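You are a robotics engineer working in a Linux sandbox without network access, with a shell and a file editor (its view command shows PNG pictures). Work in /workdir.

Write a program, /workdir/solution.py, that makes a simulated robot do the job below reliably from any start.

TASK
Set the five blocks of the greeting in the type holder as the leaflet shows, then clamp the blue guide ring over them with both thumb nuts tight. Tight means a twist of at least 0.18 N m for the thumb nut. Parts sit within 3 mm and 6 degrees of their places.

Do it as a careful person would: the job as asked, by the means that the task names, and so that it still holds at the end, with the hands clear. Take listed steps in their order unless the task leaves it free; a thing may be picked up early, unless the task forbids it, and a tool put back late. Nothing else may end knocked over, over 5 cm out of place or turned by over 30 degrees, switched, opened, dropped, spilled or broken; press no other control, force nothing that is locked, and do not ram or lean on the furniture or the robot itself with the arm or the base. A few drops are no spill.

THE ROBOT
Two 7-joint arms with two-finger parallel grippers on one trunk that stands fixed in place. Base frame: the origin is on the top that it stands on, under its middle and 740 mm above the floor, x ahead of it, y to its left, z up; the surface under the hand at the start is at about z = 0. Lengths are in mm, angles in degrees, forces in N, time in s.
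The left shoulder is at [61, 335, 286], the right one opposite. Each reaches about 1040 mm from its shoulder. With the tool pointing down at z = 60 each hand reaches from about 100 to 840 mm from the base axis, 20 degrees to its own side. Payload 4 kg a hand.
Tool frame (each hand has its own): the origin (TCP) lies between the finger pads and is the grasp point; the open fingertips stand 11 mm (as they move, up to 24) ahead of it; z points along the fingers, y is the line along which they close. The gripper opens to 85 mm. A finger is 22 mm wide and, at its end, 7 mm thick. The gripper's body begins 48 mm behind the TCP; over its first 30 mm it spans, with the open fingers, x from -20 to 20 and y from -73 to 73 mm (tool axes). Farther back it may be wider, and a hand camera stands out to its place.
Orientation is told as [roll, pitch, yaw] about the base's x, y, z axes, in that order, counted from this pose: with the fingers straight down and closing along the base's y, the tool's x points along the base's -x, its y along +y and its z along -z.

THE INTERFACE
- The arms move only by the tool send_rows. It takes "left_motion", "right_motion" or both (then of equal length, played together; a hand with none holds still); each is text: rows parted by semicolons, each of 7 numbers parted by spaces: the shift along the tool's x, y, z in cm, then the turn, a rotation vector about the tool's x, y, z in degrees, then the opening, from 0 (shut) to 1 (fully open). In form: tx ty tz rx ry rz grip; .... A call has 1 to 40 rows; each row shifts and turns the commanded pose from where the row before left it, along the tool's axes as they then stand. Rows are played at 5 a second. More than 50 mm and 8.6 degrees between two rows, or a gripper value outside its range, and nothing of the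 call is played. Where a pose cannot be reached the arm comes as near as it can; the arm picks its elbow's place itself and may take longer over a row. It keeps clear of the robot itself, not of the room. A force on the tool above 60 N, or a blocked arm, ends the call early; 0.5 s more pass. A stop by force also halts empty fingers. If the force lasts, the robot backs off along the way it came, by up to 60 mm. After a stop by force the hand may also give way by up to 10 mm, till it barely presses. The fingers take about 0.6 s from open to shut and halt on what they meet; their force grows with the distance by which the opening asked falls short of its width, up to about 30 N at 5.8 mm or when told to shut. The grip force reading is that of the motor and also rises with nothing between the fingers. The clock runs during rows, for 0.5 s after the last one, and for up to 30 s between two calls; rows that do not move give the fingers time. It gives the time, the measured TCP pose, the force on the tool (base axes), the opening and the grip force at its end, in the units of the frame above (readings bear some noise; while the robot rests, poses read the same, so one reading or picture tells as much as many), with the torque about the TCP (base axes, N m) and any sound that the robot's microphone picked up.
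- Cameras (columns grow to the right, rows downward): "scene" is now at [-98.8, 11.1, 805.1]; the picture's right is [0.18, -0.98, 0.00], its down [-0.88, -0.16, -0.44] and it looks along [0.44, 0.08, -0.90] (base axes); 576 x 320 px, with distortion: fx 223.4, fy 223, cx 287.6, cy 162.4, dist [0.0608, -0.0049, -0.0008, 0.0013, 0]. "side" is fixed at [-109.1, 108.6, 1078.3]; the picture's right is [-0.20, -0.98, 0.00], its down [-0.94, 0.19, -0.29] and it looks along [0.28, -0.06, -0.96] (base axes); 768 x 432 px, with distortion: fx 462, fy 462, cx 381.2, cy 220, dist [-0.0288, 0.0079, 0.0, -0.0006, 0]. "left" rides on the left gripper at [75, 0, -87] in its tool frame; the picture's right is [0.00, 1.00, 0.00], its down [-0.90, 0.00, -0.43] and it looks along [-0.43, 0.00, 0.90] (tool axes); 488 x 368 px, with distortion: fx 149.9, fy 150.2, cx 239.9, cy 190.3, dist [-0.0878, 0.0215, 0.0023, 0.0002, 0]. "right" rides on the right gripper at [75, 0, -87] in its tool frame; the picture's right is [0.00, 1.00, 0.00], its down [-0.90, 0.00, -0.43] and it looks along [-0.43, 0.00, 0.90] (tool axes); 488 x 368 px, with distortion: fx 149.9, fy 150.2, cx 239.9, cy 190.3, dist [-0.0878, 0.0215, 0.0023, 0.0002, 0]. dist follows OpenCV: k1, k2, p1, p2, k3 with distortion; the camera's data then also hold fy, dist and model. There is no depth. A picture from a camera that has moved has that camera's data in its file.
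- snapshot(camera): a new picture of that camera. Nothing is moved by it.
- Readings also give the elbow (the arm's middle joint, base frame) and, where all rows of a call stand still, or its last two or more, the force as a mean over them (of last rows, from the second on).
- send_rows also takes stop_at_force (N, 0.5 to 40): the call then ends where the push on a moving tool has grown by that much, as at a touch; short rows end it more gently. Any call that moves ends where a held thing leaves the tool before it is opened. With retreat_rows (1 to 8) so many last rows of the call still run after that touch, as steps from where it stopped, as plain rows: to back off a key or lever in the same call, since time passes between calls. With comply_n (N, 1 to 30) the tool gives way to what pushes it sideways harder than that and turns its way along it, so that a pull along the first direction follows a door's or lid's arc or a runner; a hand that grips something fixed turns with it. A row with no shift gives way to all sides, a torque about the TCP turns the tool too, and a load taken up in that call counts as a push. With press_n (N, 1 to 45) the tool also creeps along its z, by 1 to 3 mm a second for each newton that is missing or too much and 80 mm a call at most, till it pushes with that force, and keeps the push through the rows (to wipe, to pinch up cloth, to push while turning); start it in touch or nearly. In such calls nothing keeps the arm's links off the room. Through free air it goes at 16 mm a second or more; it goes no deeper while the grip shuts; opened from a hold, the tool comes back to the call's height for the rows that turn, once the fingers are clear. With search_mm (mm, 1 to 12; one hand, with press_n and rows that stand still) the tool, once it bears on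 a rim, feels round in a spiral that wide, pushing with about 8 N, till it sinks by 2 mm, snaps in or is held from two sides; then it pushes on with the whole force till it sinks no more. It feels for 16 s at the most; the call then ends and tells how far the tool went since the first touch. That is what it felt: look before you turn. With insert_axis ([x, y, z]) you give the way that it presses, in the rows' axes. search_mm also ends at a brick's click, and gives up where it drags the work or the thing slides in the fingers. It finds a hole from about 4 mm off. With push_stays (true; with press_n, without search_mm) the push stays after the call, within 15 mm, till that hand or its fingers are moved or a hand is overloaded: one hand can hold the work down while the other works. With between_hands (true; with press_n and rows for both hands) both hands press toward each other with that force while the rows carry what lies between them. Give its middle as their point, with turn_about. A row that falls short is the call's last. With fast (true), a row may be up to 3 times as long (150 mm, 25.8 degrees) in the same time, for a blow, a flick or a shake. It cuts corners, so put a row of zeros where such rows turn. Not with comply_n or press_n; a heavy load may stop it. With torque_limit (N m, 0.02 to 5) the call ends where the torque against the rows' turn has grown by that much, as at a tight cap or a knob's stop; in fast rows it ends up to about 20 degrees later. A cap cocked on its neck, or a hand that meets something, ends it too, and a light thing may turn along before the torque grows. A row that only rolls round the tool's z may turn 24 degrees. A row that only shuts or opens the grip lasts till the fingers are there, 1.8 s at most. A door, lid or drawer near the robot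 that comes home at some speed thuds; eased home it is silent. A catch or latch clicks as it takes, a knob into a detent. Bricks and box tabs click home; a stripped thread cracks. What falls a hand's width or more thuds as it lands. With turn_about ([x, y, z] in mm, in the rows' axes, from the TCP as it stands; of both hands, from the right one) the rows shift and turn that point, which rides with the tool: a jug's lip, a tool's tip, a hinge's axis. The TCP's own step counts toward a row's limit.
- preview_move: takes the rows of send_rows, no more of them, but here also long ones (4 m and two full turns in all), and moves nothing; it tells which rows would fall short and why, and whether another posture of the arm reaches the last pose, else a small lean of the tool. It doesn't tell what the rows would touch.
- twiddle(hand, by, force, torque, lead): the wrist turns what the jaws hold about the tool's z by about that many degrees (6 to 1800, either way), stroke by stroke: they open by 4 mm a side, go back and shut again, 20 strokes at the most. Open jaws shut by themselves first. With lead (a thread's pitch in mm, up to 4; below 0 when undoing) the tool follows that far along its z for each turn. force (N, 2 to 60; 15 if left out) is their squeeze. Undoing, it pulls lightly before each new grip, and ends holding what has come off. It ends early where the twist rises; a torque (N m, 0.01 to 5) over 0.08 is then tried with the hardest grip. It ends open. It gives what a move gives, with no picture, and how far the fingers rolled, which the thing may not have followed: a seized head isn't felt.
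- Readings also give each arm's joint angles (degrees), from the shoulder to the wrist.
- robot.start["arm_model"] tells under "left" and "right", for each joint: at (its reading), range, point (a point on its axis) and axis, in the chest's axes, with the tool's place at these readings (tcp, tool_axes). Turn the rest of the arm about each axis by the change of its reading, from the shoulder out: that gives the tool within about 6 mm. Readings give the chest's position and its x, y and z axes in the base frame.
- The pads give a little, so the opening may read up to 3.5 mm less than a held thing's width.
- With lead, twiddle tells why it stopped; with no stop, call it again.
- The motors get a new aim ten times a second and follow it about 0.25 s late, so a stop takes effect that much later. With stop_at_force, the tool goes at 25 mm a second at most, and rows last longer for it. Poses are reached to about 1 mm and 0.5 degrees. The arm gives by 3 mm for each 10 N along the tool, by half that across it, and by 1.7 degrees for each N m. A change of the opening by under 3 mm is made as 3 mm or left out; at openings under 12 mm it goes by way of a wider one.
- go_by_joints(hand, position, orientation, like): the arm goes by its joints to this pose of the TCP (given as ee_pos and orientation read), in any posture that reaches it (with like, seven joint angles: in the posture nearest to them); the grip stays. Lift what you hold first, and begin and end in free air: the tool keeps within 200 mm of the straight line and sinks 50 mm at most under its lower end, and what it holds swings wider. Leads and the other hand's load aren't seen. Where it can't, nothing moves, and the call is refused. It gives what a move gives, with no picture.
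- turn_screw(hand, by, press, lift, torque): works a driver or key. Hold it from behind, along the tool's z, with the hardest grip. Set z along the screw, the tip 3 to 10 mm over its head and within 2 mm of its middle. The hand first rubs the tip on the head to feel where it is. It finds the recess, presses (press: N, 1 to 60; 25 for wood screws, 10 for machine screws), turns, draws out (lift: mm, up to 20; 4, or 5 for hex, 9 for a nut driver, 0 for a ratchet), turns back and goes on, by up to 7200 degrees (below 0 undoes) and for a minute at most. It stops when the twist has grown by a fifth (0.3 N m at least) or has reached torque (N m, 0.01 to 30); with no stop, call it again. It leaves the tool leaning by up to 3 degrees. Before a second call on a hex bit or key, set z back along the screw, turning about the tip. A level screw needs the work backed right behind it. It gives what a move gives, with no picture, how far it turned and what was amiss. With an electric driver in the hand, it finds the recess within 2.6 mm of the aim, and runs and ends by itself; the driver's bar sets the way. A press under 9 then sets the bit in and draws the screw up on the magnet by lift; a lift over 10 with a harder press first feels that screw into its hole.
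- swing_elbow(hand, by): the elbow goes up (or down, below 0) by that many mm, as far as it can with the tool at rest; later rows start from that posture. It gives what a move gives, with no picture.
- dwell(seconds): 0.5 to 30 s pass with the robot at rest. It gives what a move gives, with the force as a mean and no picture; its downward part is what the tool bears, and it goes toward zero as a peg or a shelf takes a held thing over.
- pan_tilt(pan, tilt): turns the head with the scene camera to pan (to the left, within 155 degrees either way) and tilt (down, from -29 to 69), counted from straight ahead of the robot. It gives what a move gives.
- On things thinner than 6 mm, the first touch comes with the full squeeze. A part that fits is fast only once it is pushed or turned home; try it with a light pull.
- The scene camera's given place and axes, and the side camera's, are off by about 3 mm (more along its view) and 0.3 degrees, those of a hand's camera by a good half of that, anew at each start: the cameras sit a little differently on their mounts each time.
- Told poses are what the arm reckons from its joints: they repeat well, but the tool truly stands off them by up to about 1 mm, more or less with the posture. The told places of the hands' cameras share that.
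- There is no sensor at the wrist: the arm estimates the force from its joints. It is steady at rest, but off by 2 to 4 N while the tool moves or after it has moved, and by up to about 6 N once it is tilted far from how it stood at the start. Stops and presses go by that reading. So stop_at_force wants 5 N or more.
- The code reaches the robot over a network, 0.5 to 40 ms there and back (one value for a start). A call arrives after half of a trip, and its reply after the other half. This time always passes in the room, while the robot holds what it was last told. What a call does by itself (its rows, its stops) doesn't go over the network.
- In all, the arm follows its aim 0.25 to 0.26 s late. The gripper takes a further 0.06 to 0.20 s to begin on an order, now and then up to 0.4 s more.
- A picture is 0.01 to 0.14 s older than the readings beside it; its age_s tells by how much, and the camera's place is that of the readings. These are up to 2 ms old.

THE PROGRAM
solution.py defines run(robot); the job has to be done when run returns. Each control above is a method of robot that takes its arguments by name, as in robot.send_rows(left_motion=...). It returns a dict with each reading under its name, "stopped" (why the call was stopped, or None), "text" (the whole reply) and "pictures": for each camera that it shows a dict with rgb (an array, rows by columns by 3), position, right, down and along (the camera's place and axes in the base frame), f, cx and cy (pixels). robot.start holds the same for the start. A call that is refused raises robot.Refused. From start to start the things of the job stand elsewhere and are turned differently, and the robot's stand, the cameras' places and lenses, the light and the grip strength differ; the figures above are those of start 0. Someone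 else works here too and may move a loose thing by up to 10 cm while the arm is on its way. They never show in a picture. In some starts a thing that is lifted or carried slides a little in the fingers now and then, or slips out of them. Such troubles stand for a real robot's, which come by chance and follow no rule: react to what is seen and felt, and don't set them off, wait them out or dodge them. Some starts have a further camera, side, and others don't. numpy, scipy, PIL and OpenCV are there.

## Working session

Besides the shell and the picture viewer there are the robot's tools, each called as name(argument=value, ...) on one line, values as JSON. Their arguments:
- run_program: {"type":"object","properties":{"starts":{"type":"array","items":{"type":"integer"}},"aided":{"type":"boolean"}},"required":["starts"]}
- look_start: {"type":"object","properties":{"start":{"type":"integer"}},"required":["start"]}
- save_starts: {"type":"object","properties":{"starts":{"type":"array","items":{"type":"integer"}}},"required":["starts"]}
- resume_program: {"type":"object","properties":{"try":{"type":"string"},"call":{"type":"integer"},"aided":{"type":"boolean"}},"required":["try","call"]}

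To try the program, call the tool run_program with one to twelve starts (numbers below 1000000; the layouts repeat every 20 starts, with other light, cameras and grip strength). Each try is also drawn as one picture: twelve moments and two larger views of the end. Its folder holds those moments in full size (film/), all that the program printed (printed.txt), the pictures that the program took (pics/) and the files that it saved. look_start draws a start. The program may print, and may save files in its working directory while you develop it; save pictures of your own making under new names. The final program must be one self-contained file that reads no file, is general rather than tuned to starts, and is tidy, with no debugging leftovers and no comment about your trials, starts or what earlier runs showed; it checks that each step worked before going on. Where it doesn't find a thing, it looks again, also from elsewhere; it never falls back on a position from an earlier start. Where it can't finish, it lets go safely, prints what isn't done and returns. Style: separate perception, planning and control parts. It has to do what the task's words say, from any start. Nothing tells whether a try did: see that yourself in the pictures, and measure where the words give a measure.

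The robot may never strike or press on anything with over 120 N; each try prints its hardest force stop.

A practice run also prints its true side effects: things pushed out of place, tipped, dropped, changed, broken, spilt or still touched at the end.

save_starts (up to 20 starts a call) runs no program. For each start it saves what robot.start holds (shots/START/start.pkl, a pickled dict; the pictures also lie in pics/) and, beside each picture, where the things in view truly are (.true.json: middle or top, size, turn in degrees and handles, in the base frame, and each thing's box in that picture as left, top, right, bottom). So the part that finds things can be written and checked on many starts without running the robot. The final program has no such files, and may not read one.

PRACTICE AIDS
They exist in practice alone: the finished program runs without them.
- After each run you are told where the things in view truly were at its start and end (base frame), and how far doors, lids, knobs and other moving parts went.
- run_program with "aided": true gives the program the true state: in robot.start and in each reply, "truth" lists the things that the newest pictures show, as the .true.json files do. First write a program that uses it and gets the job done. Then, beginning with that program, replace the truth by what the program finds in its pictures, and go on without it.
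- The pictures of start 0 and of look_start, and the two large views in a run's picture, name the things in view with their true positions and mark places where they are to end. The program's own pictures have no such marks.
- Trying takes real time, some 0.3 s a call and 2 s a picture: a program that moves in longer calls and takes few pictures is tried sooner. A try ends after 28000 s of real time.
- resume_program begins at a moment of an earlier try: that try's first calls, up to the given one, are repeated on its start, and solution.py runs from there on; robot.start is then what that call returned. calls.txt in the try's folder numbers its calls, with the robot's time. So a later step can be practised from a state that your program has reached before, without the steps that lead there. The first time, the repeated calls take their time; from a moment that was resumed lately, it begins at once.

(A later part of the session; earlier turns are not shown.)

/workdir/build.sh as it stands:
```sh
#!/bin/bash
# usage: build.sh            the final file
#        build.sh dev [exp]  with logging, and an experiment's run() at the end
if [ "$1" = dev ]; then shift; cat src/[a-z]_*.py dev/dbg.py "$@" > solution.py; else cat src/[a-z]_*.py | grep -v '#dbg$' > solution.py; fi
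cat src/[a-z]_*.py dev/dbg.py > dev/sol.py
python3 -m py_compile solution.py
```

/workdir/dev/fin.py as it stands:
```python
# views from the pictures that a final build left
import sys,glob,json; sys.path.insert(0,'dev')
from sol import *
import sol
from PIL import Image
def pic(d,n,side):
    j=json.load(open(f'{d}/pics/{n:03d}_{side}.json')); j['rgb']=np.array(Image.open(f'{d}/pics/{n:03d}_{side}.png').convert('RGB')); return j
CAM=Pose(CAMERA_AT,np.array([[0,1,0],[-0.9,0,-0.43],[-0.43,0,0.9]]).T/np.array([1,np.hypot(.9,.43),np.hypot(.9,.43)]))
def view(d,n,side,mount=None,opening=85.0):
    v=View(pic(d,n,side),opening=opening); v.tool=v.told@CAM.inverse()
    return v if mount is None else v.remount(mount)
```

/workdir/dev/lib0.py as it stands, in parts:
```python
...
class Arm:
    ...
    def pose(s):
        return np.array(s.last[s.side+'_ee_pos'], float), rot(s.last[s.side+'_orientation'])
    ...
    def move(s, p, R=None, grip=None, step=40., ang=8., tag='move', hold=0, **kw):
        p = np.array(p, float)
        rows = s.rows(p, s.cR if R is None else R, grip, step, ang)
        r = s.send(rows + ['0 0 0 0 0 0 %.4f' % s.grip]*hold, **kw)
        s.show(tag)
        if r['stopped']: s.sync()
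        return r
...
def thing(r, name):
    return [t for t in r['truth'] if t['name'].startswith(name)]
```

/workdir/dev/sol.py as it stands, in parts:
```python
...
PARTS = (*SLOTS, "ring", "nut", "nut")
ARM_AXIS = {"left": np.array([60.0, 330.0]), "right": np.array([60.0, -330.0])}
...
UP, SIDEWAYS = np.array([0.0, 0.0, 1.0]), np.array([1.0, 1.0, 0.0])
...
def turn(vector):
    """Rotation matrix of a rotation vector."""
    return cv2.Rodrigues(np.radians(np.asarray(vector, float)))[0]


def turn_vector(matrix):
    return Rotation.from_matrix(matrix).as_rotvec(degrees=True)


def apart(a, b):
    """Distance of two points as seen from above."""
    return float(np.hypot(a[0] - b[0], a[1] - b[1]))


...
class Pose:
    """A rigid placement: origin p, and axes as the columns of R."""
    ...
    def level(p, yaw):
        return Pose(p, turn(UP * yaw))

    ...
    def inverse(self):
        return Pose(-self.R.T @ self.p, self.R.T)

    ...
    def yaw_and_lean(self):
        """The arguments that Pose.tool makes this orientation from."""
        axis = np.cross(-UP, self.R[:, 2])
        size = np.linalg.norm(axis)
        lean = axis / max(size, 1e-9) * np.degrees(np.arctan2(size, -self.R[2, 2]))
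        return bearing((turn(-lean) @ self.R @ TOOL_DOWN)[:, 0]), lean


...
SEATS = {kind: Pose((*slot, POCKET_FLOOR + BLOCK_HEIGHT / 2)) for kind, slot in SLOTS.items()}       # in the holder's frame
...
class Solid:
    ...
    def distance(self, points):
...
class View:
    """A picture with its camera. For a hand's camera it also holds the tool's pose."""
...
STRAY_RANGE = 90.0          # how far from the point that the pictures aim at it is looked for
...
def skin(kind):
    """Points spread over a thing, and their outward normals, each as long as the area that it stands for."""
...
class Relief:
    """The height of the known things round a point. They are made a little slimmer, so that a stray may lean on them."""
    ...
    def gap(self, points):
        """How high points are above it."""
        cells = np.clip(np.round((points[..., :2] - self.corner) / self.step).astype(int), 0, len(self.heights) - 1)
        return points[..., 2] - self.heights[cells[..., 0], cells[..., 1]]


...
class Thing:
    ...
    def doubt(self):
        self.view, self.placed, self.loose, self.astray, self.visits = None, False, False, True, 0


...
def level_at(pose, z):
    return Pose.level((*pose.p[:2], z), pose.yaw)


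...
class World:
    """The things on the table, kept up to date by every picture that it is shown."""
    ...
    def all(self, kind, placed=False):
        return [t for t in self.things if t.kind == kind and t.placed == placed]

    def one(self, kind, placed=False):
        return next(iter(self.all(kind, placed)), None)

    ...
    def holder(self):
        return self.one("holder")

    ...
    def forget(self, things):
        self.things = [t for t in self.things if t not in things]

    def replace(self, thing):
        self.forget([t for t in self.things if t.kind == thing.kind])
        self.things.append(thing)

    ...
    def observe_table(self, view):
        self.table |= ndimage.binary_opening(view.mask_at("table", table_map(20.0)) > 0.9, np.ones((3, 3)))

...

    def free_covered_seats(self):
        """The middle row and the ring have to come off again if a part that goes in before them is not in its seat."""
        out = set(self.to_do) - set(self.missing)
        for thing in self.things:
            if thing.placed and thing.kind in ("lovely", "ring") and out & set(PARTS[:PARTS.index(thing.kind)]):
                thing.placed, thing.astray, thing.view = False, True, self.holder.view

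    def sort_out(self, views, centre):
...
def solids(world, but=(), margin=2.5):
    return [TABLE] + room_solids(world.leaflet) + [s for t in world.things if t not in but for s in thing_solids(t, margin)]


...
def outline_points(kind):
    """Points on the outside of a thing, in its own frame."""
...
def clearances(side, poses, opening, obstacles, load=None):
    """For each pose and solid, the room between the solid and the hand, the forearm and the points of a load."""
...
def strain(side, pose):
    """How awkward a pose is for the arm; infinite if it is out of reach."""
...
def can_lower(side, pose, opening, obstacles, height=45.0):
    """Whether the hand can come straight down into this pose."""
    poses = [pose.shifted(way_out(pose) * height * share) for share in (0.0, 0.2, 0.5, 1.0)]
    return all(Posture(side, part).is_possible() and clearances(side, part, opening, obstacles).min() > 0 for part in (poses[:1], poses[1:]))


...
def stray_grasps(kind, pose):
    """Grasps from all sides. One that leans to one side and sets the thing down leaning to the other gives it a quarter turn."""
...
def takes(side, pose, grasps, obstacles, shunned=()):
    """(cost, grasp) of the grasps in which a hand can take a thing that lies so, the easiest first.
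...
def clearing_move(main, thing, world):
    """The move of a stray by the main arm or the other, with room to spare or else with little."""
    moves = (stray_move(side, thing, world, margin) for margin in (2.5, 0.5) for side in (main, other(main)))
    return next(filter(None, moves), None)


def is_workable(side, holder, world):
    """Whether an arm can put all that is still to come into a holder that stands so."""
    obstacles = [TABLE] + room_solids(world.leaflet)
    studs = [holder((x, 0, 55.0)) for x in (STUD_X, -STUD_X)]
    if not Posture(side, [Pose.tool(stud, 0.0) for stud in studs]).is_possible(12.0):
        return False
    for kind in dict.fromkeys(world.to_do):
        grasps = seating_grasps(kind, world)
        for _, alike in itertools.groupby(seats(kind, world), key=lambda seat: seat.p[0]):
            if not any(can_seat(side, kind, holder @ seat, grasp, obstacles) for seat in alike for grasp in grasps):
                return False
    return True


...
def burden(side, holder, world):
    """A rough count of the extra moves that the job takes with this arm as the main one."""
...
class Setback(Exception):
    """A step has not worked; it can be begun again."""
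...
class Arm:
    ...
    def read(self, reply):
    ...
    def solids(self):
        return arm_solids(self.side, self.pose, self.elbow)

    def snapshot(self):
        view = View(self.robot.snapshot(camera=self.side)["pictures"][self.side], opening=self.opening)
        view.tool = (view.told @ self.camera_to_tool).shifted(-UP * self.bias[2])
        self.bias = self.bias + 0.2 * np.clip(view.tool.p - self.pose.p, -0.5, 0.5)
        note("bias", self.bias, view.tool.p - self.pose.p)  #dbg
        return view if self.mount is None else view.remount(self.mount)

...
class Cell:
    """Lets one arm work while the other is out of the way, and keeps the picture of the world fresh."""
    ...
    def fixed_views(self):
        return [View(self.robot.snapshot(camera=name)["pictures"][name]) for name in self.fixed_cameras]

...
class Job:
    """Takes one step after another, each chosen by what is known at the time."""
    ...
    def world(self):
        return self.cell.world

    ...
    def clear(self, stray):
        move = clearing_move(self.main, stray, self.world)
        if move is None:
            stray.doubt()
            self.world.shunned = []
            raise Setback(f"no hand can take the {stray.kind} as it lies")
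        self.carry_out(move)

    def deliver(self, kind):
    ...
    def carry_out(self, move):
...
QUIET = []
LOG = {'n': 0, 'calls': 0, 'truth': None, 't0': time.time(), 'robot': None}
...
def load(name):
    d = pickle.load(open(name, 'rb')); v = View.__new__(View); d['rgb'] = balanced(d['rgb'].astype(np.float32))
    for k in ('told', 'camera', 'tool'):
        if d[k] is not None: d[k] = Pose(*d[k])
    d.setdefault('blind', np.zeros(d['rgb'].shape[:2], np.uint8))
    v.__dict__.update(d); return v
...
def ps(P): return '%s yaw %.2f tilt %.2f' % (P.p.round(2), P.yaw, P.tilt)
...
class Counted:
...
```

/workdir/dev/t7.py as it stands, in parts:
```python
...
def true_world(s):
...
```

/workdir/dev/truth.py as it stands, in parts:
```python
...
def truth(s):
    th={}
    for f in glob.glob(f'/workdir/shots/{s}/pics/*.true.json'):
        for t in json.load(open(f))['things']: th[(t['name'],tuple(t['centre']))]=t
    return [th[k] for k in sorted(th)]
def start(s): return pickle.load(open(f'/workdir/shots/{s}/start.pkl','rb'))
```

```bash
cd /workdir; cat > dev/t51.py <<'E'
import sys; sys.path.insert(0,'dev')
from fin import *
import pickle
w=pickle.load(open('/tmp/w44.pkl','rb'))
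w.forget(w.all('ring')+w.all('rest'))
day=w.one('day')
gs=stray_grasps('day',day.pose)
print(len(gs),Counter((round(g.width),g.turns_left) for g in gs))
for side in ('left','right'):
  for margin in (2.5,0.5):
    obs=solids(w,[day],margin)
    c=Counter()
    for g in gs:
        tool=day.pose@g.tool
        s=strain(side,tool)<np.inf
        cl=clearances(side,[tool],g.opening,obs)
        k=(round(g.width),'reach' if s else 'noreach','clear' if cl.min()>0 else 'hit')
        if s and cl.min()>0: k+=(can_lower(side,tool,g.opening,obs),)
        c[k]+=1
    print(side,margin,sorted(c.items()))
    print(len(list(takes(side,day.pose,gs,obs))))
print(clearing_move('left',day,w))
E
python3 dev/t51.py
```

```text
1760 Counter({(23, 1): 640, (14, 0): 384, (31, 1): 320, (31, 0): 288, (14, 1): 128})
left 2.5 [((14, 'reach', 'hit'), 512), ((23, 'noreach', 'hit'), 470), ((23, 'reach', 'hit'), 170), ((31, 'noreach', 'hit'), 448), ((31, 'reach', 'hit'), 160)]
0
left 0.5 [((14, 'reach', 'hit'), 512), ((23, 'noreach', 'hit'), 470), ((23, 'reach', 'hit'), 170), ((31, 'noreach', 'clear'), 1), ((31, 'noreach', 'hit'), 447), ((31, 'reach', 'hit'), 160)]
0
right 2.5 [((14, 'noreach', 'hit'), 512), ((23, 'noreach', 'hit'), 448), ((23, 'reach', 'hit'), 192), ((31, 'noreach', 'hit'), 480), ((31, 'reach', 'hit'), 128)]
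0
right 0.5 [((14, 'noreach', 'hit'), 512), ((23, 'noreach', 'hit'), 448), ((23, 'reach', 'hit'), 192), ((31, 'noreach', 'clear'), 1), ((31, 'noreach', 'hit'), 479), ((31, 'reach', 'hit'), 128)]
0
None
```

```bash
cd /workdir; cat > dev/e60.py <<'E'


def run(robot):
    print(robot.start["text"][:1500])
    r = robot.snapshot(camera="left")
    print([ (t["name"], t["centre"], t.get("yaw")) for t in r.get("truth", []) if "day" in t["name"] or "heart" in t["name"] or "block" in t["name"]])
    r = robot.send_rows(left_motion="0 0 0 0 0 0 0;0 0 0 0 0 0 0")
    print(r["text"][:800])
    r = robot.snapshot(camera="left")
    print([ t for t in r.get("truth", []) if "block" in t["name"]])
E
./build.sh dev dev/e60.py
```

```text
(no output)
```

resume_program(try="039_start44", call=177, aided=true)

```text
start 44: the program ran to its end; ended at 235 s after 3 calls; force stops 0; side effects: none; picture: runs/040_start44/film.png
truly, at the start (base frame, mm): type holder middle [333.0, 446.0, 22.0], turned 140.0 degrees; have type block middle [654.0, 484.0, 12.0], turned -163.0 degrees; shortest type block middle [402.0, 284.0, 12.0], turned -138.0 degrees; day type block middle [505.0, 568.0, 12.0], turned 29.0 degrees; heart type block middle [629.0, 524.0, 12.0], turned 62.0 degrees; lovely type block middle [461.0, 354.0, 12.0], turned -4.0 degrees; guide ring middle [272.0, 202.0, 15.0], turned -165.0 degrees; thumb nut middle [255.0, 389.0, 8.0], turned -75.0 degrees; thumb nut middle [237.0, 62.0, 8.0], turned 5.0 degrees; leaflet middle [556.0, 153.0, 133.0], turned -132.0 degrees; ring rest middle [272.0, 202.0, 6.0], turned -165.0 degrees
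truly, at the end (base frame, mm): type holder middle [333.0, 446.0, 22.0], turned 140.0 degrees; have type block middle [316.0, 441.0, 18.0], turned 140.0 degrees; shortest type block middle [338.0, 423.0, 18.0], turned 140.0 degrees; day type block middle [335.0, 466.0, 19.0], turned 140.0 degrees; heart type block middle [354.0, 447.0, 18.0], turned 140.0 degrees; lovely type block middle [461.0, 354.0, 12.0], turned -4.0 degrees; guide ring middle [272.0, 202.0, 15.0], turned -165.0 degrees; thumb nut middle [255.0, 389.0, 8.0], turned -75.0 degrees; thumb nut middle [237.0, 62.0, 8.0], turned 5.0 degrees; ring rest middle [272.0, 202.0, 6.0], turned -165.0 degrees; leaflet middle [556.0, 153.0, 133.0], turned -132.0 degrees
eft_grip_width: 0.0
left_gripper_force: 18.7
left_joint angles: [-4.5, 29.0, 28.9, 133.3, -34.3, 24.6, -77.7]
left_elbow: [265.1, 352.0, 652.2]
right_ee_pos: [337.0, -63.2, 470.0]
right_orientation: [0.1, 0.0, -16.2]
right_wrist_force: [0.6, -0.7, -2.1]
right_torque: [0.08, 0.08, -0.04]
right_grip_width: 85.1
right_gripper_force: 0.1
right_joint angles: [44.8, 11.0, 1.6, 64.1, -0.4, 104.8, 120.5]
right_elbow: [121.0, -277.0, 699.0]
left joints allow a turn about the tool's z of: [360.0, -140.0]
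chest position: [0.1, -0.0, 285.8]
chest axes: [[1.0, 0.0, 0.0], [0.0, 1.0, 0.0], [0.0, 0.0, 1.0]]
head pan, tilt: [10.1, 51.5]
stopped in row 9 (left hand): the held thing left the tool; the commanded pose is now the measured one
[('have type block', [316.0, 441.0, 18.0], 140.0), ('shortest type block', [338.0, 423.0, 18.0], 140.0), ('day type block', [335.0, 466.0, 19.0], 140.0), ('heart type block', [354.0, 447.0, 18.0], 140.0), ('lovely type block', [461.0, 354.0, 12.0], -4.0)]
t: 235.5
left_ee_pos: [331.3, 462.8, 56.0]
left_orientation: [0.1, -0.1, -40.2]
left_wrist_force: [2.5, 0.1, 1.9]
left_mean force: [2.43, 0.34, 1.8]
left_torque: [-0.17, 0.37, 0.21]
left_grip_width: 0.0
left_gripper_force: 18.9
left_joint angles: [-4.5, 28.9, 28.9, 133.3, -34.3, 24.6, -77.7]
left_elbow: [265.1, 351.9, 652.9]
right_ee_pos: [337.0, -63.2, 470.0]
right_orientation: [0.1, 0.0, -16.2]
right_wrist_force: [0.6, -0.7, -2.1]
right_mean force: [0.55, -0.75, -2.09]
right_torque: [0.07, 0.07, -0.04]
right_grip_width: 85.1
right_gripper_force: 0.1
right_joint angles: [44.8, 11.0, 1.6, 64.1, -0.4, 104.8, 120.5]
right_elbow: [121.0, -277.0, 699.0]
left joints allow a turn about the tool's z of: [360.0, -140.0]
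chest position: [0.1, -0.0, 285.8]
chest axes: [[1.0, 0.0, 0.0], [0.0, 1.0, 0.
[{'name': 'have type block', 'centre': [316.0, 441.0, 18.0], 'size': [36.0, 14.0, 23.0], 'yaw': 140.0, 'tilt': 0, 'foot_top_z': [6.0, 29.0]}, {'name': 'shortest type block', 'centre': [338.0, 423.0, 18.0], 'size': [18.0, 14.0, 23.0], 'yaw': 140.0, 'tilt': 0, 'foot_top_z': [6.0, 29.0]}, {'name': 'day type block', 'centre': [335.0, 466.0, 19.0], 'size': [31.0, 14.0, 23.0], 'yaw': 140.0, 'tilt': 41, 'foot_top_z': [5.0, 32.0]}, {'name': 'heart type block', 'centre': [354.0, 447.0, 18.0], 'size': [23.0, 14.0, 23.0], 'yaw': 140.0, 'tilt': 0, 'foot_top_z': [6.0, 29.0]}, {'name': 'lovely type block', 'centre': [461.0, 354.0, 12.0], 'size': [54.0, 14.0, 23.0], 'yaw': -4.0, 'tilt': 0, 'foot_top_z': [0.0, 23.0]}]
```

```bash
cd /workdir; cp backup/solution_039.py solution.py; nproc; python3 - <<'E'
import re
p='src/g_grasp.py'; s=open(p).read()
s=s.replace('''    return next(filter(None, moves), None)


def is_workable''','''    return next(filter(None, moves), None)


def freeing_move(main, stray, world):
    """For a stray that other parts hem in: the move of the nearest of them that a hand can take, or None."""
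    covered = world.one("ring", placed=True)
    near = [t for t in world.things if t.kind in PARTS and t is not stray and (not covered if t.placed else t.view)
            and apart(t.pose.p, stray.pose.p) < STRAY_RANGE]
    emptier = copy.copy(world)
    emptier.forget(near)
    if not near or clearing_move(main, stray, emptier) is None:
        return None
    return next(filter(None, (clearing_move(main, t, world) for t in sorted(near, key=lambda t: apart(t.pose.p, stray.pose.p)))), None)


def is_workable''')
open(p,'w').write(s)
p='src/z_job.py'; s=open(p).read()
s=s.replace('''        move = clearing_move(self.main, stray, self.world)
        if move is None:
            stray.doubt()
            self.world.shunned = []
            raise Setback(f"no hand can take the {stray.kind} as it lies")
        self.carry_out(move)
''','''        move = clearing_move(self.main, stray, self.world) or freeing_move(self.main, stray, self.world)
        if move is None:
            stray.doubt()
            self.world.shunned = []
            raise Setback(f"no hand can take the {stray.kind} as it lies")
        if move.thing.placed:
            self.world.unseat(move.thing)
        self.carry_out(move)
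''')
open(p,'w').write(s)
p='src/e_world.py'; s=open(p).read()
s=s.replace('''                thing.placed, thing.astray, thing.view = False, True, self.holder.view
''','''                self.unseat(thing)
''')
s=s.replace('''    def free_covered_seats(self):''','''    def unseat(self, thing):
        """A part that has to come out of the holder again counts as a stray whose pose is known."""
        thing.placed, thing.astray, thing.view = False, True, self.holder.view

    def free_covered_seats(self):''')
open(p,'w').write(s)
E
cat src/[a-z]_*.py dev/dbg.py > dev/sol.py
cat > dev/t52.py <<'E'
import sys; sys.path.insert(0,'dev')
from fin import *
import pickle,time
w=pickle.load(open('/tmp/w44.pkl','rb'))
w.forget(w.all('ring')+w.all('rest'))
day=w.one('day')
t=time.time(); m=freeing_move('left',day,w); print(time.time()-t, m.thing.kind, m.side, ps(m.thing.pose@m.grasp.tool), m.grasp.width, m.grasp.opening, ps(m.target))
w.forget([m.thing]); m=clearing_move('left',day,w)
print(m.thing.kind, m.side, (m.thing.pose@m.grasp.tool).yaw_and_lean(), m.grasp.width, m.grasp.opening, m.grasp.turns_left, ps(m.target))
E
python3 dev/t52.py; sed -n 135,150p src/e_world.py
```

```text
2
2.1734864711761475 heart left [352.76 446.62  49.07] yaw -40.11 tilt 165.02 14.0 20.0 [420.  500.   11.5] yaw 180.00 tilt 0.00
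day left (-128.24763710798996, array([-14.45,  10.65,   0.  ])) 31.0 43.0 0 [380.  540.   11.5] yaw -150.00 tilt 0.00
    @property
    def holder(self):
        return self.one("holder")

    @property
    def to_do(self):
        return list((Counter(PARTS) - Counter(t.kind for t in self.things if t.placed and not t.loose)).elements())

    @property
    def missing(self):
        """The kinds of the things that are not accounted for."""
        return list((Counter(("holder", *PARTS)) - Counter(t.kind for t in self.things if t.placed or t.view)).elements())

    @property
    def fallen(self):
        """Strays that have not been measured yet."""
```

```bash
cd /workdir; ls shots | tr '\n' ' '; echo; cat dev/truth.py; grep -l "stray_move\|clearing_move" dev/t*.py; cat dev/t30.py | head -60
```

```text
0 1 10 1000 1002 1006 1013 1014 1018 1022 1026 1033 1034 1038 1053 1058 1078 1098 11 1118 12 13 14 15 16 17 18 19 2 3 38 4 5 6 7 8 9 
import json,glob,pickle,numpy as np
def truth(s):
    th={}
    for f in glob.glob(f'/workdir/shots/{s}/pics/*.true.json'):
        for t in json.load(open(f))['things']: th[(t['name'],tuple(t['centre']))]=t
    return [th[k] for k in sorted(th)]
def start(s): return pickle.load(open(f'/workdir/shots/{s}/start.pkl','rb'))
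dev/t20.py
dev/t21.py
dev/t51.py
dev/t52.py
from sol import *
from vis import *
import glob,sys
ims=[]
for d in ['022_start21','022_start24','022_start25','022_start19']:
    if not glob.glob('runs/'+d): continue
    cps=sorted(glob.glob(f'runs/{d}/cp*.pkl'), key=lambda s:int(s.split('cp')[-1][:-4]))
    for cp in (cps[1],cps[len(cps)//2], cps[-1]):
        class R: Refused=Exception
        job=unflat(pickle.load(open(cp,'rb')),R)
        w=job.cell.world
        im=np.dstack([w.table*255, w.on_table(table_map(20.),0.)*160, w.table*0]).astype(np.uint8)[::-1,::-1]
        im=cv2.resize(im,None,fx=5,fy=5,interpolation=cv2.INTER_NEAREST)
        cv2.putText(im,d+cp.split('/')[-1],(5,20),0,0.5,(255,255,255),1)
        ims.append(im)
save(grid(ims,3))
```

```bash
cd /workdir; cat dev/t20.py; python3 - <<'E'
import sys; sys.path.insert(0,'dev')
from truth import *
for t in truth(3): print(t)
E
ls runs | tail -50 | tr '\n' ' '
```

```text
from t7 import *
rng=np.random.default_rng(int(sys.argv[1])); QUIET.append(1)
for trial in range(int(sys.argv[2])):
    s=int(rng.integers(20)); w=true_world(s)
    _,main,k=min((burden(side,w.holder.pose@Pose.level((0,0,0),k),w),side,k) for side in ARM_AXIS for k in (0,))
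    n=int(rng.integers(8)); kind=PARTS[n]
    for q in PARTS[:n]:
        t=w.one(q); t.placed=True; t.pose=w.holder.pose@(SEATS[q] if q!='nut' else Pose((60,0,38.5)))
    th=w.one(kind); known=[t for t in w.things if t is not th]
    for _ in range(100):
        c=(w.holder.pose.p if rng.random()<0.6 else th.pose.p)+np.r_[rng.normal(size=2)*[35,35],0]
        R=turn(UP*rng.uniform(0,360))@turn(np.r_[rng.normal(size=2)*(12 if rng.random()<0.35 else 0),0])@(np.eye(3) if kind=='ring' else turn([(0,0,0),(180,0,0),(90,0,0),(-90,0,0),(0,90,0)][rng.integers(5)]))
        rel=Relief(c,known); P=Pose(c*[1,1,0],R); P=P.shifted(-UP*(rel.gap(P(np.vstack([skin(kind)[0]]+hulls(kind)[:1 if kind!='ring' else 0]))).min()))
        pts=P(skin(kind)[0]); touch=pts[rel.gap(pts)<2.6][:,:2]
        try: stable=(ConvexHull(touch).equations@[*P.p[:2],1]).max()<2
        except Exception: stable=False
        if stable and min(x.distance(pts).min() for x in room_solids(w.leaflet))>-5: break
    th.pose=P; th.astray=True; t0=time.time()
    out='%2d %-6s z%4.1f tilt %3.0f at holder %s:'%(s,kind,P.p[2],P.tilt,w.holder.pose.inverse()(P.p)[:2].round())
    for i in range(5):
        m=clearing_move(main,th,w)
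        if m is None: out+=' NONE'; break
        a,b=(np.linalg.norm((X@m.grasp.tool).yaw_and_lean()[1]) for X in (th.pose,m.target))
        out+=' [%s w%d gap%d %d>%d left%d e%.1f d%d]'%(m.side[0],m.grasp.width,(m.grasp.opening-m.grasp.width)/2,a,b,m.grasp.turns_left,m.grasp.effort%4,apart(th.pose.p,m.target.p))
        th.pose=m.target
        if not m.grasp.turns_left: break
    print(out,'t%.1f'%(time.time()-t0),flush=True)
{'name': 'day type block', 'centre': [341.0, 343.0, 12.0], 'size': [31.0, 14.0, 23.0], 'yaw': 177.0, 'tilt': 0, 'foot_top_z': [0.0, 23.0], 'box': [131, 70, 148, 91]}
{'name': 'guide ring', 'centre': [144.0, -75.0, 15.0], 'size': [148.0, 90.0, 6.0], 'yaw': -147.0, 'tilt': 0, 'foot_top_z': [12.0, 18.0]}
{'name': 'have type block', 'centre': [541.0, 252.0, 12.0], 'size': [36.0, 14.0, 23.0], 'yaw': -59.0, 'tilt': 0, 'foot_top_z': [0.0, 23.0], 'box': [118, 165, 136, 178]}
{'name': 'heart type block', 'centre': [405.0, 311.0, 12.0], 'size': [23.0, 14.0, 23.0], 'yaw': 60.0, 'tilt': 0, 'foot_top_z': [0.0, 23.0], 'box': [124, 108, 141, 120]}
{'name': 'leaflet', 'centre': [454.0, -59.0, 133.0], 'size': [420.0, 193.0, 265.0], 'yaw': -132.0, 'tilt': 0, 'foot_top_z': [0.0, 265.0], 'box': [-84, 63, 99, 256]}
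{'name': 'lovely type block', 'centre': [313.0, 23.0, 12.0], 'size': [54.0, 14.0, 23.0], 'yaw': -32.0, 'tilt': 0, 'foot_top_z': [0.0, 23.0], 'box': [-101, 12, -23, 76]}
{'name': 'ring rest', 'centre': [144.0, -75.0, 6.0], 'size': [60.0, 100.0, 12.0], 'yaw': -147.0, 'tilt': 0, 'foot_top_z': [0.0, 12.0]}
{'name': 'shortest type block', 'centre': [438.0, 235.0, 12.0], 'size': [18.0, 14.0, 23.0], 'yaw': -75.0, 'tilt': 0, 'foot_top_z': [0.0, 23.0], 'box': [99, 126, 115, 135]}
{'name': 'thumb nut', 'centre': [63.0, 125.0, 8.0], 'size': [26.0, 26.0, 15.0], 'yaw': -145.0, 'tilt': 0, 'foot_top_z': [0.0, 15.0]}
{'name': 'thumb nut', 'centre': [123.0, 69.0, 8.0], 'size': [26.0, 26.0, 15.0], 'yaw': -94.0, 'tilt': 0, 'foot_top_z': [0.0, 15.0]}
{'name': 'type holder', 'centre': [269.0, 176.0, 22.0], 'size': [156.0, 92.0, 44.0], 'yaw': 144.0, 'tilt': 0, 'foot_top_z': [0.0, 44.0], 'box': [-45, -69, 82, 92]}
027_start21 027_start24 027_start25 027_start3 027_start5 027_start9 028_start3 029_start15 029_start2 029_start21 029_start24 029_start25 029_start3 029_start4 029_start9 030_start4 031_start25 032_start25 033_start25 034_start30 034_start31 034_start32 034_start33 034_start34 034_start35 034_start36 034_start37 034_start38 034_start39 034_start40 034_start41 037_start1033 037_start1038 037_start1053 037_start1098 037_start38 038_start56 039_start42 039_start43 039_start44 039_start45 039_start46 039_start47 039_start48 039_start49 039_start52 039_start53 039_start58 039_start76 040_start44 
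```

```bash
cd /workdir; sed -n 1,30p dev/t7.py; cat > dev/t53.py <<'E'
from t7 import *
import pickle
rng=np.random.default_rng(int(sys.argv[1])); QUIET.append(1)
def settle(kind,rel,P,iters):
    pts=np.vstack([skin(kind)[0],outline_points(kind)])
    def rest(p,R): 
        q=p[:,None]+pts@R.transpose(0,2,1); return p-np.outer(rel.gap(q).min(1),UP)
    p,R=rest(P.p[None],P.R[None])[0],P.R
    for i in range(iters):
        st=rng.normal(size=(60,6))*[.5,.5,0,2,2,1]
        Rs=Rotation.from_rotvec(st[:,3:],degrees=True).as_matrix()@R
        ps_=rest(p+st[:,:3],Rs); k=ps_[:,2].argmin()
        if ps_[k,2]<p[2]-0.01: p,R=ps_[k],Rs[k]
    return Pose(p,R)
stuck=[]
for trial in range(int(sys.argv[2])):
    s=int(rng.integers(20)); w=true_world(s)
    _,main,k=min((burden(side,w.holder.pose@Pose.level((0,0,0),k),w),side,k) for side in ARM_AXIS for k in (0,))
    if not is_workable(main,w.holder.pose,w): continue
    n=int(rng.choice([0,1,2,3,3,4,4,6,7])); kind=PARTS[n]
    for q in PARTS[:n]:
        t=w.one(q); t.placed=True; t.pose=w.holder.pose@(SEATS[q] if q!='nut' else Pose((60,0,38.5)))
    for t in w.things: t.view = None if t.placed else True
    th=w.one(kind); known=[t for t in w.things if t is not th]
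    seat=w.holder.pose@(SEATS[kind] if kind!='nut' else Pose((-60,0,38.5)))
    rel=Relief(seat.p,known)
    P=seat@Pose(np.r_[rng.normal(size=2)*(5 if kind!='nut' else 12),0],turn(rng.normal(size=3)*[45,25,12]))
    P=settle(kind,rel,P,int(rng.choice([15,40,100])))
    th.pose=P; th.astray=True; t0=time.time()
    q=w.holder.pose.inverse()@P
    out='%2d %-6s r%3.0f at %s turn %s:'%(s,kind,apart(P.p,ARM_AXIS[main]),q.p.round(),turn_vector(q.R).round())
    for i in range(7):
        m=clearing_move(main,th,w) or freeing_move(main,th,w)
        if m is None: out+=' NONE'; stuck.append((main,w,th)); break
        out+=' [%s %s w%d left%d]'%(m.thing.kind,m.side[0],m.grasp.width,m.grasp.turns_left)
        m.thing.pose,m.thing.placed,m.thing.view=m.target,False,True
        if m.thing is th and not m.grasp.turns_left: break
    print(out,'t%.1f'%(time.time()-t0),flush=True)
pickle.dump(stuck,open('/tmp/stuck%s.pkl'%sys.argv[1],'wb'))
E
cd dev; (OMP_NUM_THREADS=1 timeout 500 python3 t53.py 1 110 > /tmp/mc1.txt 2>&1 &) ; OMP_NUM_THREADS=1 timeout 500 python3 t53.py 2 110 > /tmp/mc2.txt 2>&1; sleep 20; cat /tmp/mc1.txt /tmp/mc2.txt | wc -l; cat /tmp/mc1.txt /tmp/mc2.txt | grep -c NONE; cat /tmp/mc1.txt /tmp/mc2.txt | grep NONE; cat /tmp/mc1.txt /tmp/mc2.txt | awk '{k=$2; if (index($0, ": [" k " ")==0 && index($0,"NONE")==0) print}'
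```

```text
from sol import *
from truth import truth, start
import time,sys
def true_world(s):
    T=truth(s); g=lambda n:[Pose.level(t['centre'],t['yaw']) for t in T if n in t['name']]
    w=World(g('leaflet')[0]@Pose([0,-96.5,-133]))
    S=start(s)
    for c,p in S['pictures'].items():
        w.table |= ndimage.binary_opening(View(p).mask_at("table", table_map(20.0)) > 0.9, np.ones((3, 3)))
    w.table = ndimage.binary_closing(w.table, np.ones((5,5)))
    def add(k,p,z): p.p[2]=z; w.things.append(Thing(k,p))
    add('holder',g('holder')[0],0); add('ring',g('guide')[0],18); add('rest',g('rest')[0],0)
    for k in SLOTS: add(k,g({'a':'shortest'}.get(k,k))[0],11.5)
    for p in g('nut'): add('nut',Pose(p.p),7.5)
    return w
if __name__=='__main__':
  for s in map(int,sys.argv[1:]) if sys.argv[1:] else range(20):
    w=true_world(s); t=time.time()
    opts=sorted((burden(side,w.holder.pose@Pose.level((0,0,0),k),w),side,k) for side in ARM_AXIS for k in (0,180))
    _,main,k=opts[0]; w.holder.pose=w.holder.pose@Pose.level((0,0,0),k)
    out='%2d %s %s t%.1f'%(s,main,[(round(b,1),sd[0]) for b,sd,_ in opts],time.time()-t)
    if not is_workable(main,w.holder.pose,w):
        t=time.time(); m=holder_slide(main,main,w) or holder_slide(other(main),main,w)
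        if m: out+=' SLIDE %s %s t%.1f'%(m.side[0],w.holder.pose.step_to(m.target)[[0,1,5]].round(),time.time()-t); w.holder.pose=m.target
        else: out+=' NO SLIDE'; print(out); continue
    for kind in (*SLOTS,'ring','nut','nut'):
        th=w.one(kind); t=time.time(); out+=' | '+kind
        for i in range(3):
            m=next_move(main,th,w)
            if m is None: out+=' NONE'; break
208
4
18 nut    r572 at [-60.  25.  29.] turn [-75.   6.  -8.]: NONE t4.0
 5 nut    r331 at [-54.  25.  28.] turn [-89.  13.  -9.]: NONE t3.3
19 nut    r555 at [-52. -27.  23.] turn [179. -21.   0.]: NONE t9.4
15 nut    r382 at [-53. -27.  28.] turn [-82. -35.   4.]: NONE t3.8
 9 day    r596 at [12. -8. 14.] turn [-86.   0.  -0.]: [have r w14 left0] [day r w23 left1] [day r w31 left0] t5.0
 8 day    r665 at [13. -9. 20.] turn [-43.   5. -16.]: [heart r w14 left0] [day r w31 left0] t10.0
 9 day    r592 at [ 12. -12.  17.] turn [65.  1.  2.]: [have r w14 left0] [day r w23 left1] [day r w31 left0] t4.3
 3 day    r556 at [11. -7. 18.] turn [-0.  0. 16.]: [heart r w14 left0] [day r w31 left0] t11.6
18 day    r515 at [ 11. -11.  13.] turn [-90.   1.  -1.]: [have l w14 left0] [day l w23 left1] [day l w31 left0] t5.4
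19 day    r621 at [11. -7. 17.] turn [70.  5.  6.]: [have r w14 left0] [heart r w14 left0] [day r w31 left0] t11.2
11 heart  r386 at [-16.  -7.  13.] turn [90. -0. -0.]: [a l w14 left0] [have l w36 left0] [heart l w23 left1] [heart l w23 left0] t16.5
15 day    r401 at [11. -7. 17.] turn [-87. -23.  -3.]: [heart l w23 left0] [day r w31 left1] [day l w23 left1] [day l w31 left0] t11.8
 7 day    r311 at [12. -7. 17.] turn [-87. -23.  -5.]: [have r w14 left0] [day l w23 left1] [day l w31 left0] t7.0
19 day    r623 at [13. -8. 17.] turn [ 88. -19.   8.]: [have r w14 left0] [day r w23 left1] [day r w31 left0] t6.1
 4 have   r286 at [ 8.  8. 18.] turn [57. -5. -8.]: [a l w14 left0] [have l w36 left0] t4.5
12 heart  r343 at [-14.  -9.  13.] turn [-90.  -3.   3.]: [a l w14 left0] [heart l w23 left1] [heart l w23 left0] t7.8
15 day    r404 at [ 14. -10.  20.] turn [ 77. -23.   4.]: [have l w14 left0] [day l w23 left1] [day l w31 left0] t7.2
18 day    r514 at [ 12. -11.  13.] turn [-90.   1.  -1.]: [have l w14 left0] [day l w23 left1] [day l w31 left0] t5.6
 8 heart  r673 at [-9. -7. 13.] turn [ 89. -12. -12.]: [a r w14 left0] [heart l w23 left1] [heart r w23 left0] t6.7
15 day    r400 at [11. -7. 13.] turn [90.  4.  4.]: [have l w14 left0] [day l w23 left1] [day l w31 left0] t10.7
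13 day    r416 at [11. -8. 18.] turn [-0.  0.  4.]: [heart r w14 left0] [day r w31 left0] t10.4
14 day    r263 at [ 16. -10.  21.] turn [ 66. -11.  16.]: [have r w14 left0] [day r w23 left1] [day r w14 left0] t6.4
13 day    r420 at [ 12. -12.  17.] turn [65. -1. -3.]: [have r w14 left0] [day r w23 left1] [day r w31 left0] t4.9
 5 day    r408 at [ 19. -15.  23.] turn [ 61. -20.  11.]: [have l w14 left0] [day l w23 left1] [day l w31 left0] t6.8
 3 heart  r552 at [-13.  -8.  13.] turn [90. -5. -5.]: [a r w14 left0] [have r w36 left0] [heart r w23 left1] [heart r w23 left0] t16.4
 3 day    r559 at [12. -9. 13.] turn [-90.  -0.   0.]: [have r w14 left0] [heart r w23 left0] [a r w18 left0] [day r w31 left1] [day r w31 left0] t47.8
 5 heart  r385 at [-9. -8. 13.] turn [-89.  15. -16.]: [a l w14 left0] [heart l w23 left1] [heart l w23 left0] t5.5
18 day    r517 at [13. -7. 17.] turn [-87. -23.  -4.]: [have l w14 left0] [day l w23 left1] [day l w31 left0] t17.0
```

```bash
cd /workdir; python3 - <<'E'
p='src/g_grasp.py'; s=open(p).read()
s=s.replace('''    covered = world.one("ring", placed=True)
    near = [t for t in world.things if t.kind in PARTS and t is not stray and (not covered if t.placed else t.view)
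            and apart(t.pose.p, stray.pose.p) < STRAY_RANGE]
    emptier = copy.copy(world)
    emptier.forget(near)
    if not near or clearing_move(main, stray, emptier) is None:
        return None
    return next(filter(None, (clearing_move(main, t, world) for t in sorted(near, key=lambda t: apart(t.pose.p, stray.pose.p)))), None)
''','''    def distance(thing):
        return apart(thing.pose.p, stray.pose.p)

    uncovered = [t for t in world.unsecured if world.one("ring", placed=True) in (None, t)]
    lying = [t for t in world.things if t.kind in PARTS and t.view and not t.placed and t is not stray]
    near = sorted((t for t in uncovered + lying if distance(t) < STRAY_RANGE), key=distance)
    emptier = copy.copy(world)
    emptier.forget(near)
    if not near or clearing_move(main, stray, emptier) is None:
        return None
    return next(filter(None, (clearing_move(main, t, world) for t in near)), None)
''')
open(p,'w').write(s)
E
cat src/[a-z]_*.py dev/dbg.py > dev/sol.py
cat > dev/t54.py <<'E'
from t7 import *
import pickle
QUIET.append(1)
for f in ('1','2'):
  for main,w,th in pickle.load(open('/tmp/stuck%s.pkl'%f,'rb')):
    out='%d nuts on'%len(w.all('nut',placed=True))
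    for i in range(7):
        m=clearing_move(main,th,w) or freeing_move(main,th,w)
        if m is None: out+=' NONE'; break
        out+=' [%s %s w%d left%d]'%(m.thing.kind,m.side[0],m.grasp.width,m.grasp.turns_left)
        m.thing.pose,m.thing.placed,m.thing.view=m.target,False,True
        if m.thing is th and not m.grasp.turns_left: break
    print(out)
E
(cd dev; python3 t54.py)
cat > dev/e61.py <<'E'


def run(robot):
    LOG['calls'] = 180
    robot = Counted(robot)
    job = Job.__new__(Job)
    first = pickle.loads(base64.b64decode(FIRST))
    class Begin: start = first
    job.cell = Cell(Begin)
    job.cell.robot = robot
    for arm in job.cell.arms.values():
        arm.robot = robot; arm.read(robot.start); arm.aim = arm.pose
    job.troubles, job.main, job.home, job.checked = (Setback, robot.Refused), 'left', None, False
    left = job.cell.arms['left']; left.mount = np.array([-0.13, 0.57, 0.51, -0.02, -0.24, 0.0]); left.asked_opening = left.opening
    job.cell.arms['right'].parked = True; job.cell.last_side = 'left'
    w = job.cell.world = World(Pose.level((485.32, 213.03, 0), -132))
    for v in job.cell.fixed_views(): w.observe_table(v)
    H = Pose.level((332.7, 445.5, 0), 139.9); seen = View.__new__(View)
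    w.things = [Thing('holder', H, seen)] + [Thing(k, H @ SEATS[k], placed=True) for k in ('a', 'have', 'heart')]
    w.things += [Thing('day', level_at(H @ SEATS['day'], 8.0), astray=True), Thing('lovely', Pose.level((461, 354, 11.5), -4), seen),
                 Thing('nut', Pose((255, 389, 7.5)), seen), Thing('nut', Pose((237, 62, 7.5)), seen),
                 Thing('ring', Pose.level((272, 202, 18), -165), seen), Thing('rest', Pose.level((272, 202, 0), -165))]
    job.run()
E
python3 - <<'E'
import sys; sys.path.insert(0,'dev')
from fin import *
import pickle,base64
sys.path.insert(0,'dev')
print(open('runs/039_start44/pics/000_left.json').read()[:900])
E
ls runs/040_start44 runs/040_start44/pics
```

```text
1 nuts on NONE
0 nuts on [ring l w11 left0] [nut l w25 left1] [nut l w25 left0]
0 nuts on [ring r w11 left0] [nut r w25 left2] [nut r w25 left1] [nut r w25 left0]
1 nuts on NONE
{"position": [386.5, 512.8, 359.2], "right": [-0.0006, 1.0, 0.0008], "down": [0.9023, 0.0001, 0.4312], "along": [0.4312, 0.001, -0.9023], "f": 149.9, "cx": 239.9, "cy": 190.3, "fy": 150.2, "dist": [-0.0878, 0.0215, 0.0023, 0.0002, 0], "model": "radial", "age_s": 0.038}
runs/040_start44:
calls.txt
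film
film.png
pics
printed.txt
solution.py

runs/040_start44/pics:
208_left.json
208_left.png
210_left.json
210_left.png
```

```bash
cd /workdir; python3 - <<'E'
s=open('dev/e61.py').read()
s=s.replace("    first = pickle.loads(base64.b64decode(FIRST))\n","    first = dict(robot.start); first['pictures'] = {n: robot.snapshot(camera=n)['pictures'][n] for n in ('scene', 'side', 'left', 'right')}\n")
open('dev/e61.py','w').write(s)
E
./build.sh dev dev/e61.py
```

```text
(no output)
```

resume_program(try="039_start44", call=179)

```text
start 44: the program ran to its end; ended at 959 s after 238 calls; force stops 0; side effects: none; picture: runs/041_start44/film.png
truly, at the start (base frame, mm): type holder middle [333.0, 446.0, 22.0], turned 140.0 degrees; have type block middle [654.0, 484.0, 12.0], turned -163.0 degrees; shortest type block middle [402.0, 284.0, 12.0], turned -138.0 degrees; day type block middle [505.0, 568.0, 12.0], turned 29.0 degrees; heart type block middle [629.0, 524.0, 12.0], turned 62.0 degrees; lovely type block middle [461.0, 354.0, 12.0], turned -4.0 degrees; guide ring middle [272.0, 202.0, 15.0], turned -165.0 degrees; thumb nut middle [255.0, 389.0, 8.0], turned -75.0 degrees; thumb nut middle [237.0, 62.0, 8.0], turned 5.0 degrees; leaflet middle [556.0, 153.0, 133.0], turned -132.0 degrees; ring rest middle [272.0, 202.0, 6.0], turned -165.0 degrees
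truly, at the end (base frame, mm): type holder middle [332.0, 446.0, 22.0], turned 140.0 degrees; have type block middle [317.0, 442.0, 18.0], turned 140.0 degrees; shortest type block middle [338.0, 424.0, 18.0], turned 140.0 degrees; day type block middle [333.0, 465.0, 18.0], turned 140.0 degrees; heart type block middle [354.0, 447.0, 18.0], turned 140.0 degrees; lovely type block middle [333.0, 447.0, 18.0], turned 140.0 degrees; guide ring middle [332.0, 447.0, 28.0], turned 140.0 degrees; thumb nut middle [378.0, 408.0, 38.0], turned -41.0 degrees; thumb nut middle [286.0, 485.0, 38.0], turned 121.0 degrees
.    63.8 ] 38.9 721.6 ['fingers rolled: 150.0', 'strokes: 2'] [ 33.  31.  26. 127. -28.  28. -71.]
   [380] twiddle [378.39 407.7   59.9 ] 38.0 735.8 ['fingers rolled: 150.0', 'strokes: 2'] [ 28.  30.  18. 127. -21.  26. -54.]
   [382] twiddle [378.29 408.3   58.9 ] 38.0 749.3 ['fingers rolled: 150.0', 'strokes: 2'] [ 28.  30.  18. 127. -21.  26. -54.]
   [384] twiddle [378.39 407.7   60.4 ] 38.0 762.9 ['fingers rolled: 150.0', 'strokes: 2'] [ 28.  30.  18. 127. -21.  26. -54.]
   [386] twiddle [378.79 406.8   59.3 ] 38.0 776.5 ['fingers rolled: 150.0', 'strokes: 2'] [ 27.  30.  18. 127. -21.  26. -53.]
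   [388] twiddle [378.39 407.3   60.1 ] 38.0 790.0 ['fingers rolled: 150.0', 'strokes: 2'] [ 27.  30.  18. 127. -21.  26. -54.]
   [390] twiddle [378.59 407.2   59.6 ] 38.0 803.6 ['fingers rolled: 150.0', 'strokes: 2'] [ 28.  30.  18. 127. -21.  26. -54.]
   [392] twiddle [378.99 406.8   60.  ] 38.3 817.1 ['fingers rolled: 150.0', 'strokes: 2'] [ 27.  30.  18. 127. -21.  25. -54.]
   [394] twiddle [378.99 406.8   59.7 ] 38.3 830.7 ['fingers rolled: 150.0', 'strokes: 2'] [ 27.  30.  18. 127. -21.  26. -54.]
   [396] twiddle [378.49 407.4   59.2 ] 38.3 844.3 ['fingers rolled: 150.0', 'strokes: 2'] [ 28.  30.  18. 127. -21.  26. -55.]
   [398] twiddle [378.89 407.1   59.2 ] 38.3 857.8 ['fingers rolled: 150.0', 'strokes: 2'] [ 27.  30.  18. 127. -20.  26. -54.]
   [400] twiddle [378.59 407.1   60.1 ] 38.3 871.4 ['fingers rolled: 150.0', 'strokes: 2'] [ 27.  30.  18. 127. -20.  26. -54.]
   [402] twiddle [378.49 407.2   59.5 ] 38.3 885.0 ['fingers rolled: 150.0', 'strokes: 2'] [ 28.  30.  18. 127. -20.  26. -54.]
   [404] twiddle [378.49 407.1   60.1 ] 38.3 898.5 ['fingers rolled: 150.0', 'strokes: 2'] [ 28.  30.  18. 127. -21.  25. -54.]
   [406] STOP the twist at the wrist rose to the torque asked for
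   [406] twiddle [378.09 407.6   60.1 ] 38.3 917.1 ['fingers rolled: 70.0', 'strokes: 3'] [ 12.  28.  -2. 128.   2.  24.  -5.]
   [408] STOP the twist at the wrist rose to the torque asked for
   [408] twiddle [378.79 407.7   60.1 ] 39.6 930.9 ['fingers rolled: 11.0', 'strokes: 2'] [  8.  28.  -8. 128.   9.  24.   9.]
   [410] STOP the twist at the wrist rose to the torque asked for
   [410] twiddle [379.39 408.3   60.3 ] 39.6 945.0 ['fingers rolled: 16.0', 'strokes: 2'] [  8.  28.  -7. 127.   8.  25.   8.]
   [415] pressed -0.4
== checkpoint 416 [] real 1062
== checkpoint 416 [] real 1062
Done: the greeting is set, and the ring is clamped with both nuts tight.
```

```bash
cd /workdir; grep -n "move\|Trying\|found\|STOP\|grip \|checkpoint\|set down" runs/041_start44/printed.txt | cut -c1-220 | head -60
```

```text
1:== checkpoint 186 ['day'] real 9
24:   [200] found day [332.67 463.4   17.33] yaw 139.89 tilt 0.03 True False
40:== checkpoint 206 ['lovely'] real 32
41:   [206] move lovely left True False 0 from [459.57 353.38  11.48] yaw -4.00 tilt 0.01 to [332.65 445.58  17.33] yaw 139.89 tilt 0.02 tool [459.58 353.39  38.59] yaw -94.00 tilt 179.99 54.0
46:   [213] grip lovely 54.4 [-0.1  0.2  0.  -0.1  0.1  0.1]
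66:== checkpoint 236 ['ring'] real 85
81:== checkpoint 243 ['ring'] real 93
82:   [243] move ring left True False 0 from [272. 202.  18.] yaw -165.00 tilt 0.00 to [332.45 445.47  30.86] yaw 139.92 tilt 0.01 tool [282.12 164.23  35.9 ] yaw 15.00 tilt 180.00 11.2
86:   [251] grip ring 11.2 [ 1.6 -0.4  0.4 -0.1  0.2  0.4]
111:== checkpoint 266 ['nut'] real 133
126:== checkpoint 273 ['nut'] real 140
127:   [273] move nut left True False 0 from [237.   62.    7.5] yaw 0.00 tilt 0.00 to [286.84 484.12  38.35] yaw 139.93 tilt 0.00 tool [237.    62.    27.96] yaw -60.00 tilt 180.00 25.8
131:   [280] grip nut 25.9 [ 0.4  0.2  0.7  0.1 -0.1  0.4]
160:   [322] STOP the twist at the wrist rose to the torque asked for
166:   [332] STOP the twist at the wrist rose to the torque asked for
168:   [334] STOP the twist at the wrist rose to the torque asked for
171:== checkpoint 340 ['nut'] real 623
172:== checkpoint 340 ['nut'] real 623
173:   [340] move nut left False False 0 from [255.66 388.5    7.51] yaw 0.00 tilt 0.00 to [360.  300.    7.5] yaw 0.00 tilt 0.00 tool [260.64 388.5   28.73] yaw 0.00 tilt 168.00 25.8
178:   [347] grip nut 25.2 [-0.7 -0.4 -0.2 -0.1  0.1  0.1]
182:   [353] set down nut 0.1
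183:== checkpoint 355 ['nut'] real 660
189:   [359] move nut left True False 0 from [360.33 299.59   7.5 ] yaw 0.12 tilt 0.00 to [382.74 404.56  37.57] yaw 49.29 tilt 0.02 tool [360.33 299.6   27.95] yaw 15.12 tilt 180.00 25.8
194:   [366] grip nut 25.9 [-0.3 -0.2 -0.4 -0.1  0.1 -0. ]
223:   [406] STOP the twist at the wrist rose to the torque asked for
225:   [408] STOP the twist at the wrist rose to the torque asked for
227:   [410] STOP the twist at the wrist rose to the torque asked for
230:== checkpoint 416 [] real 1062
231:== checkpoint 416 [] real 1062
```

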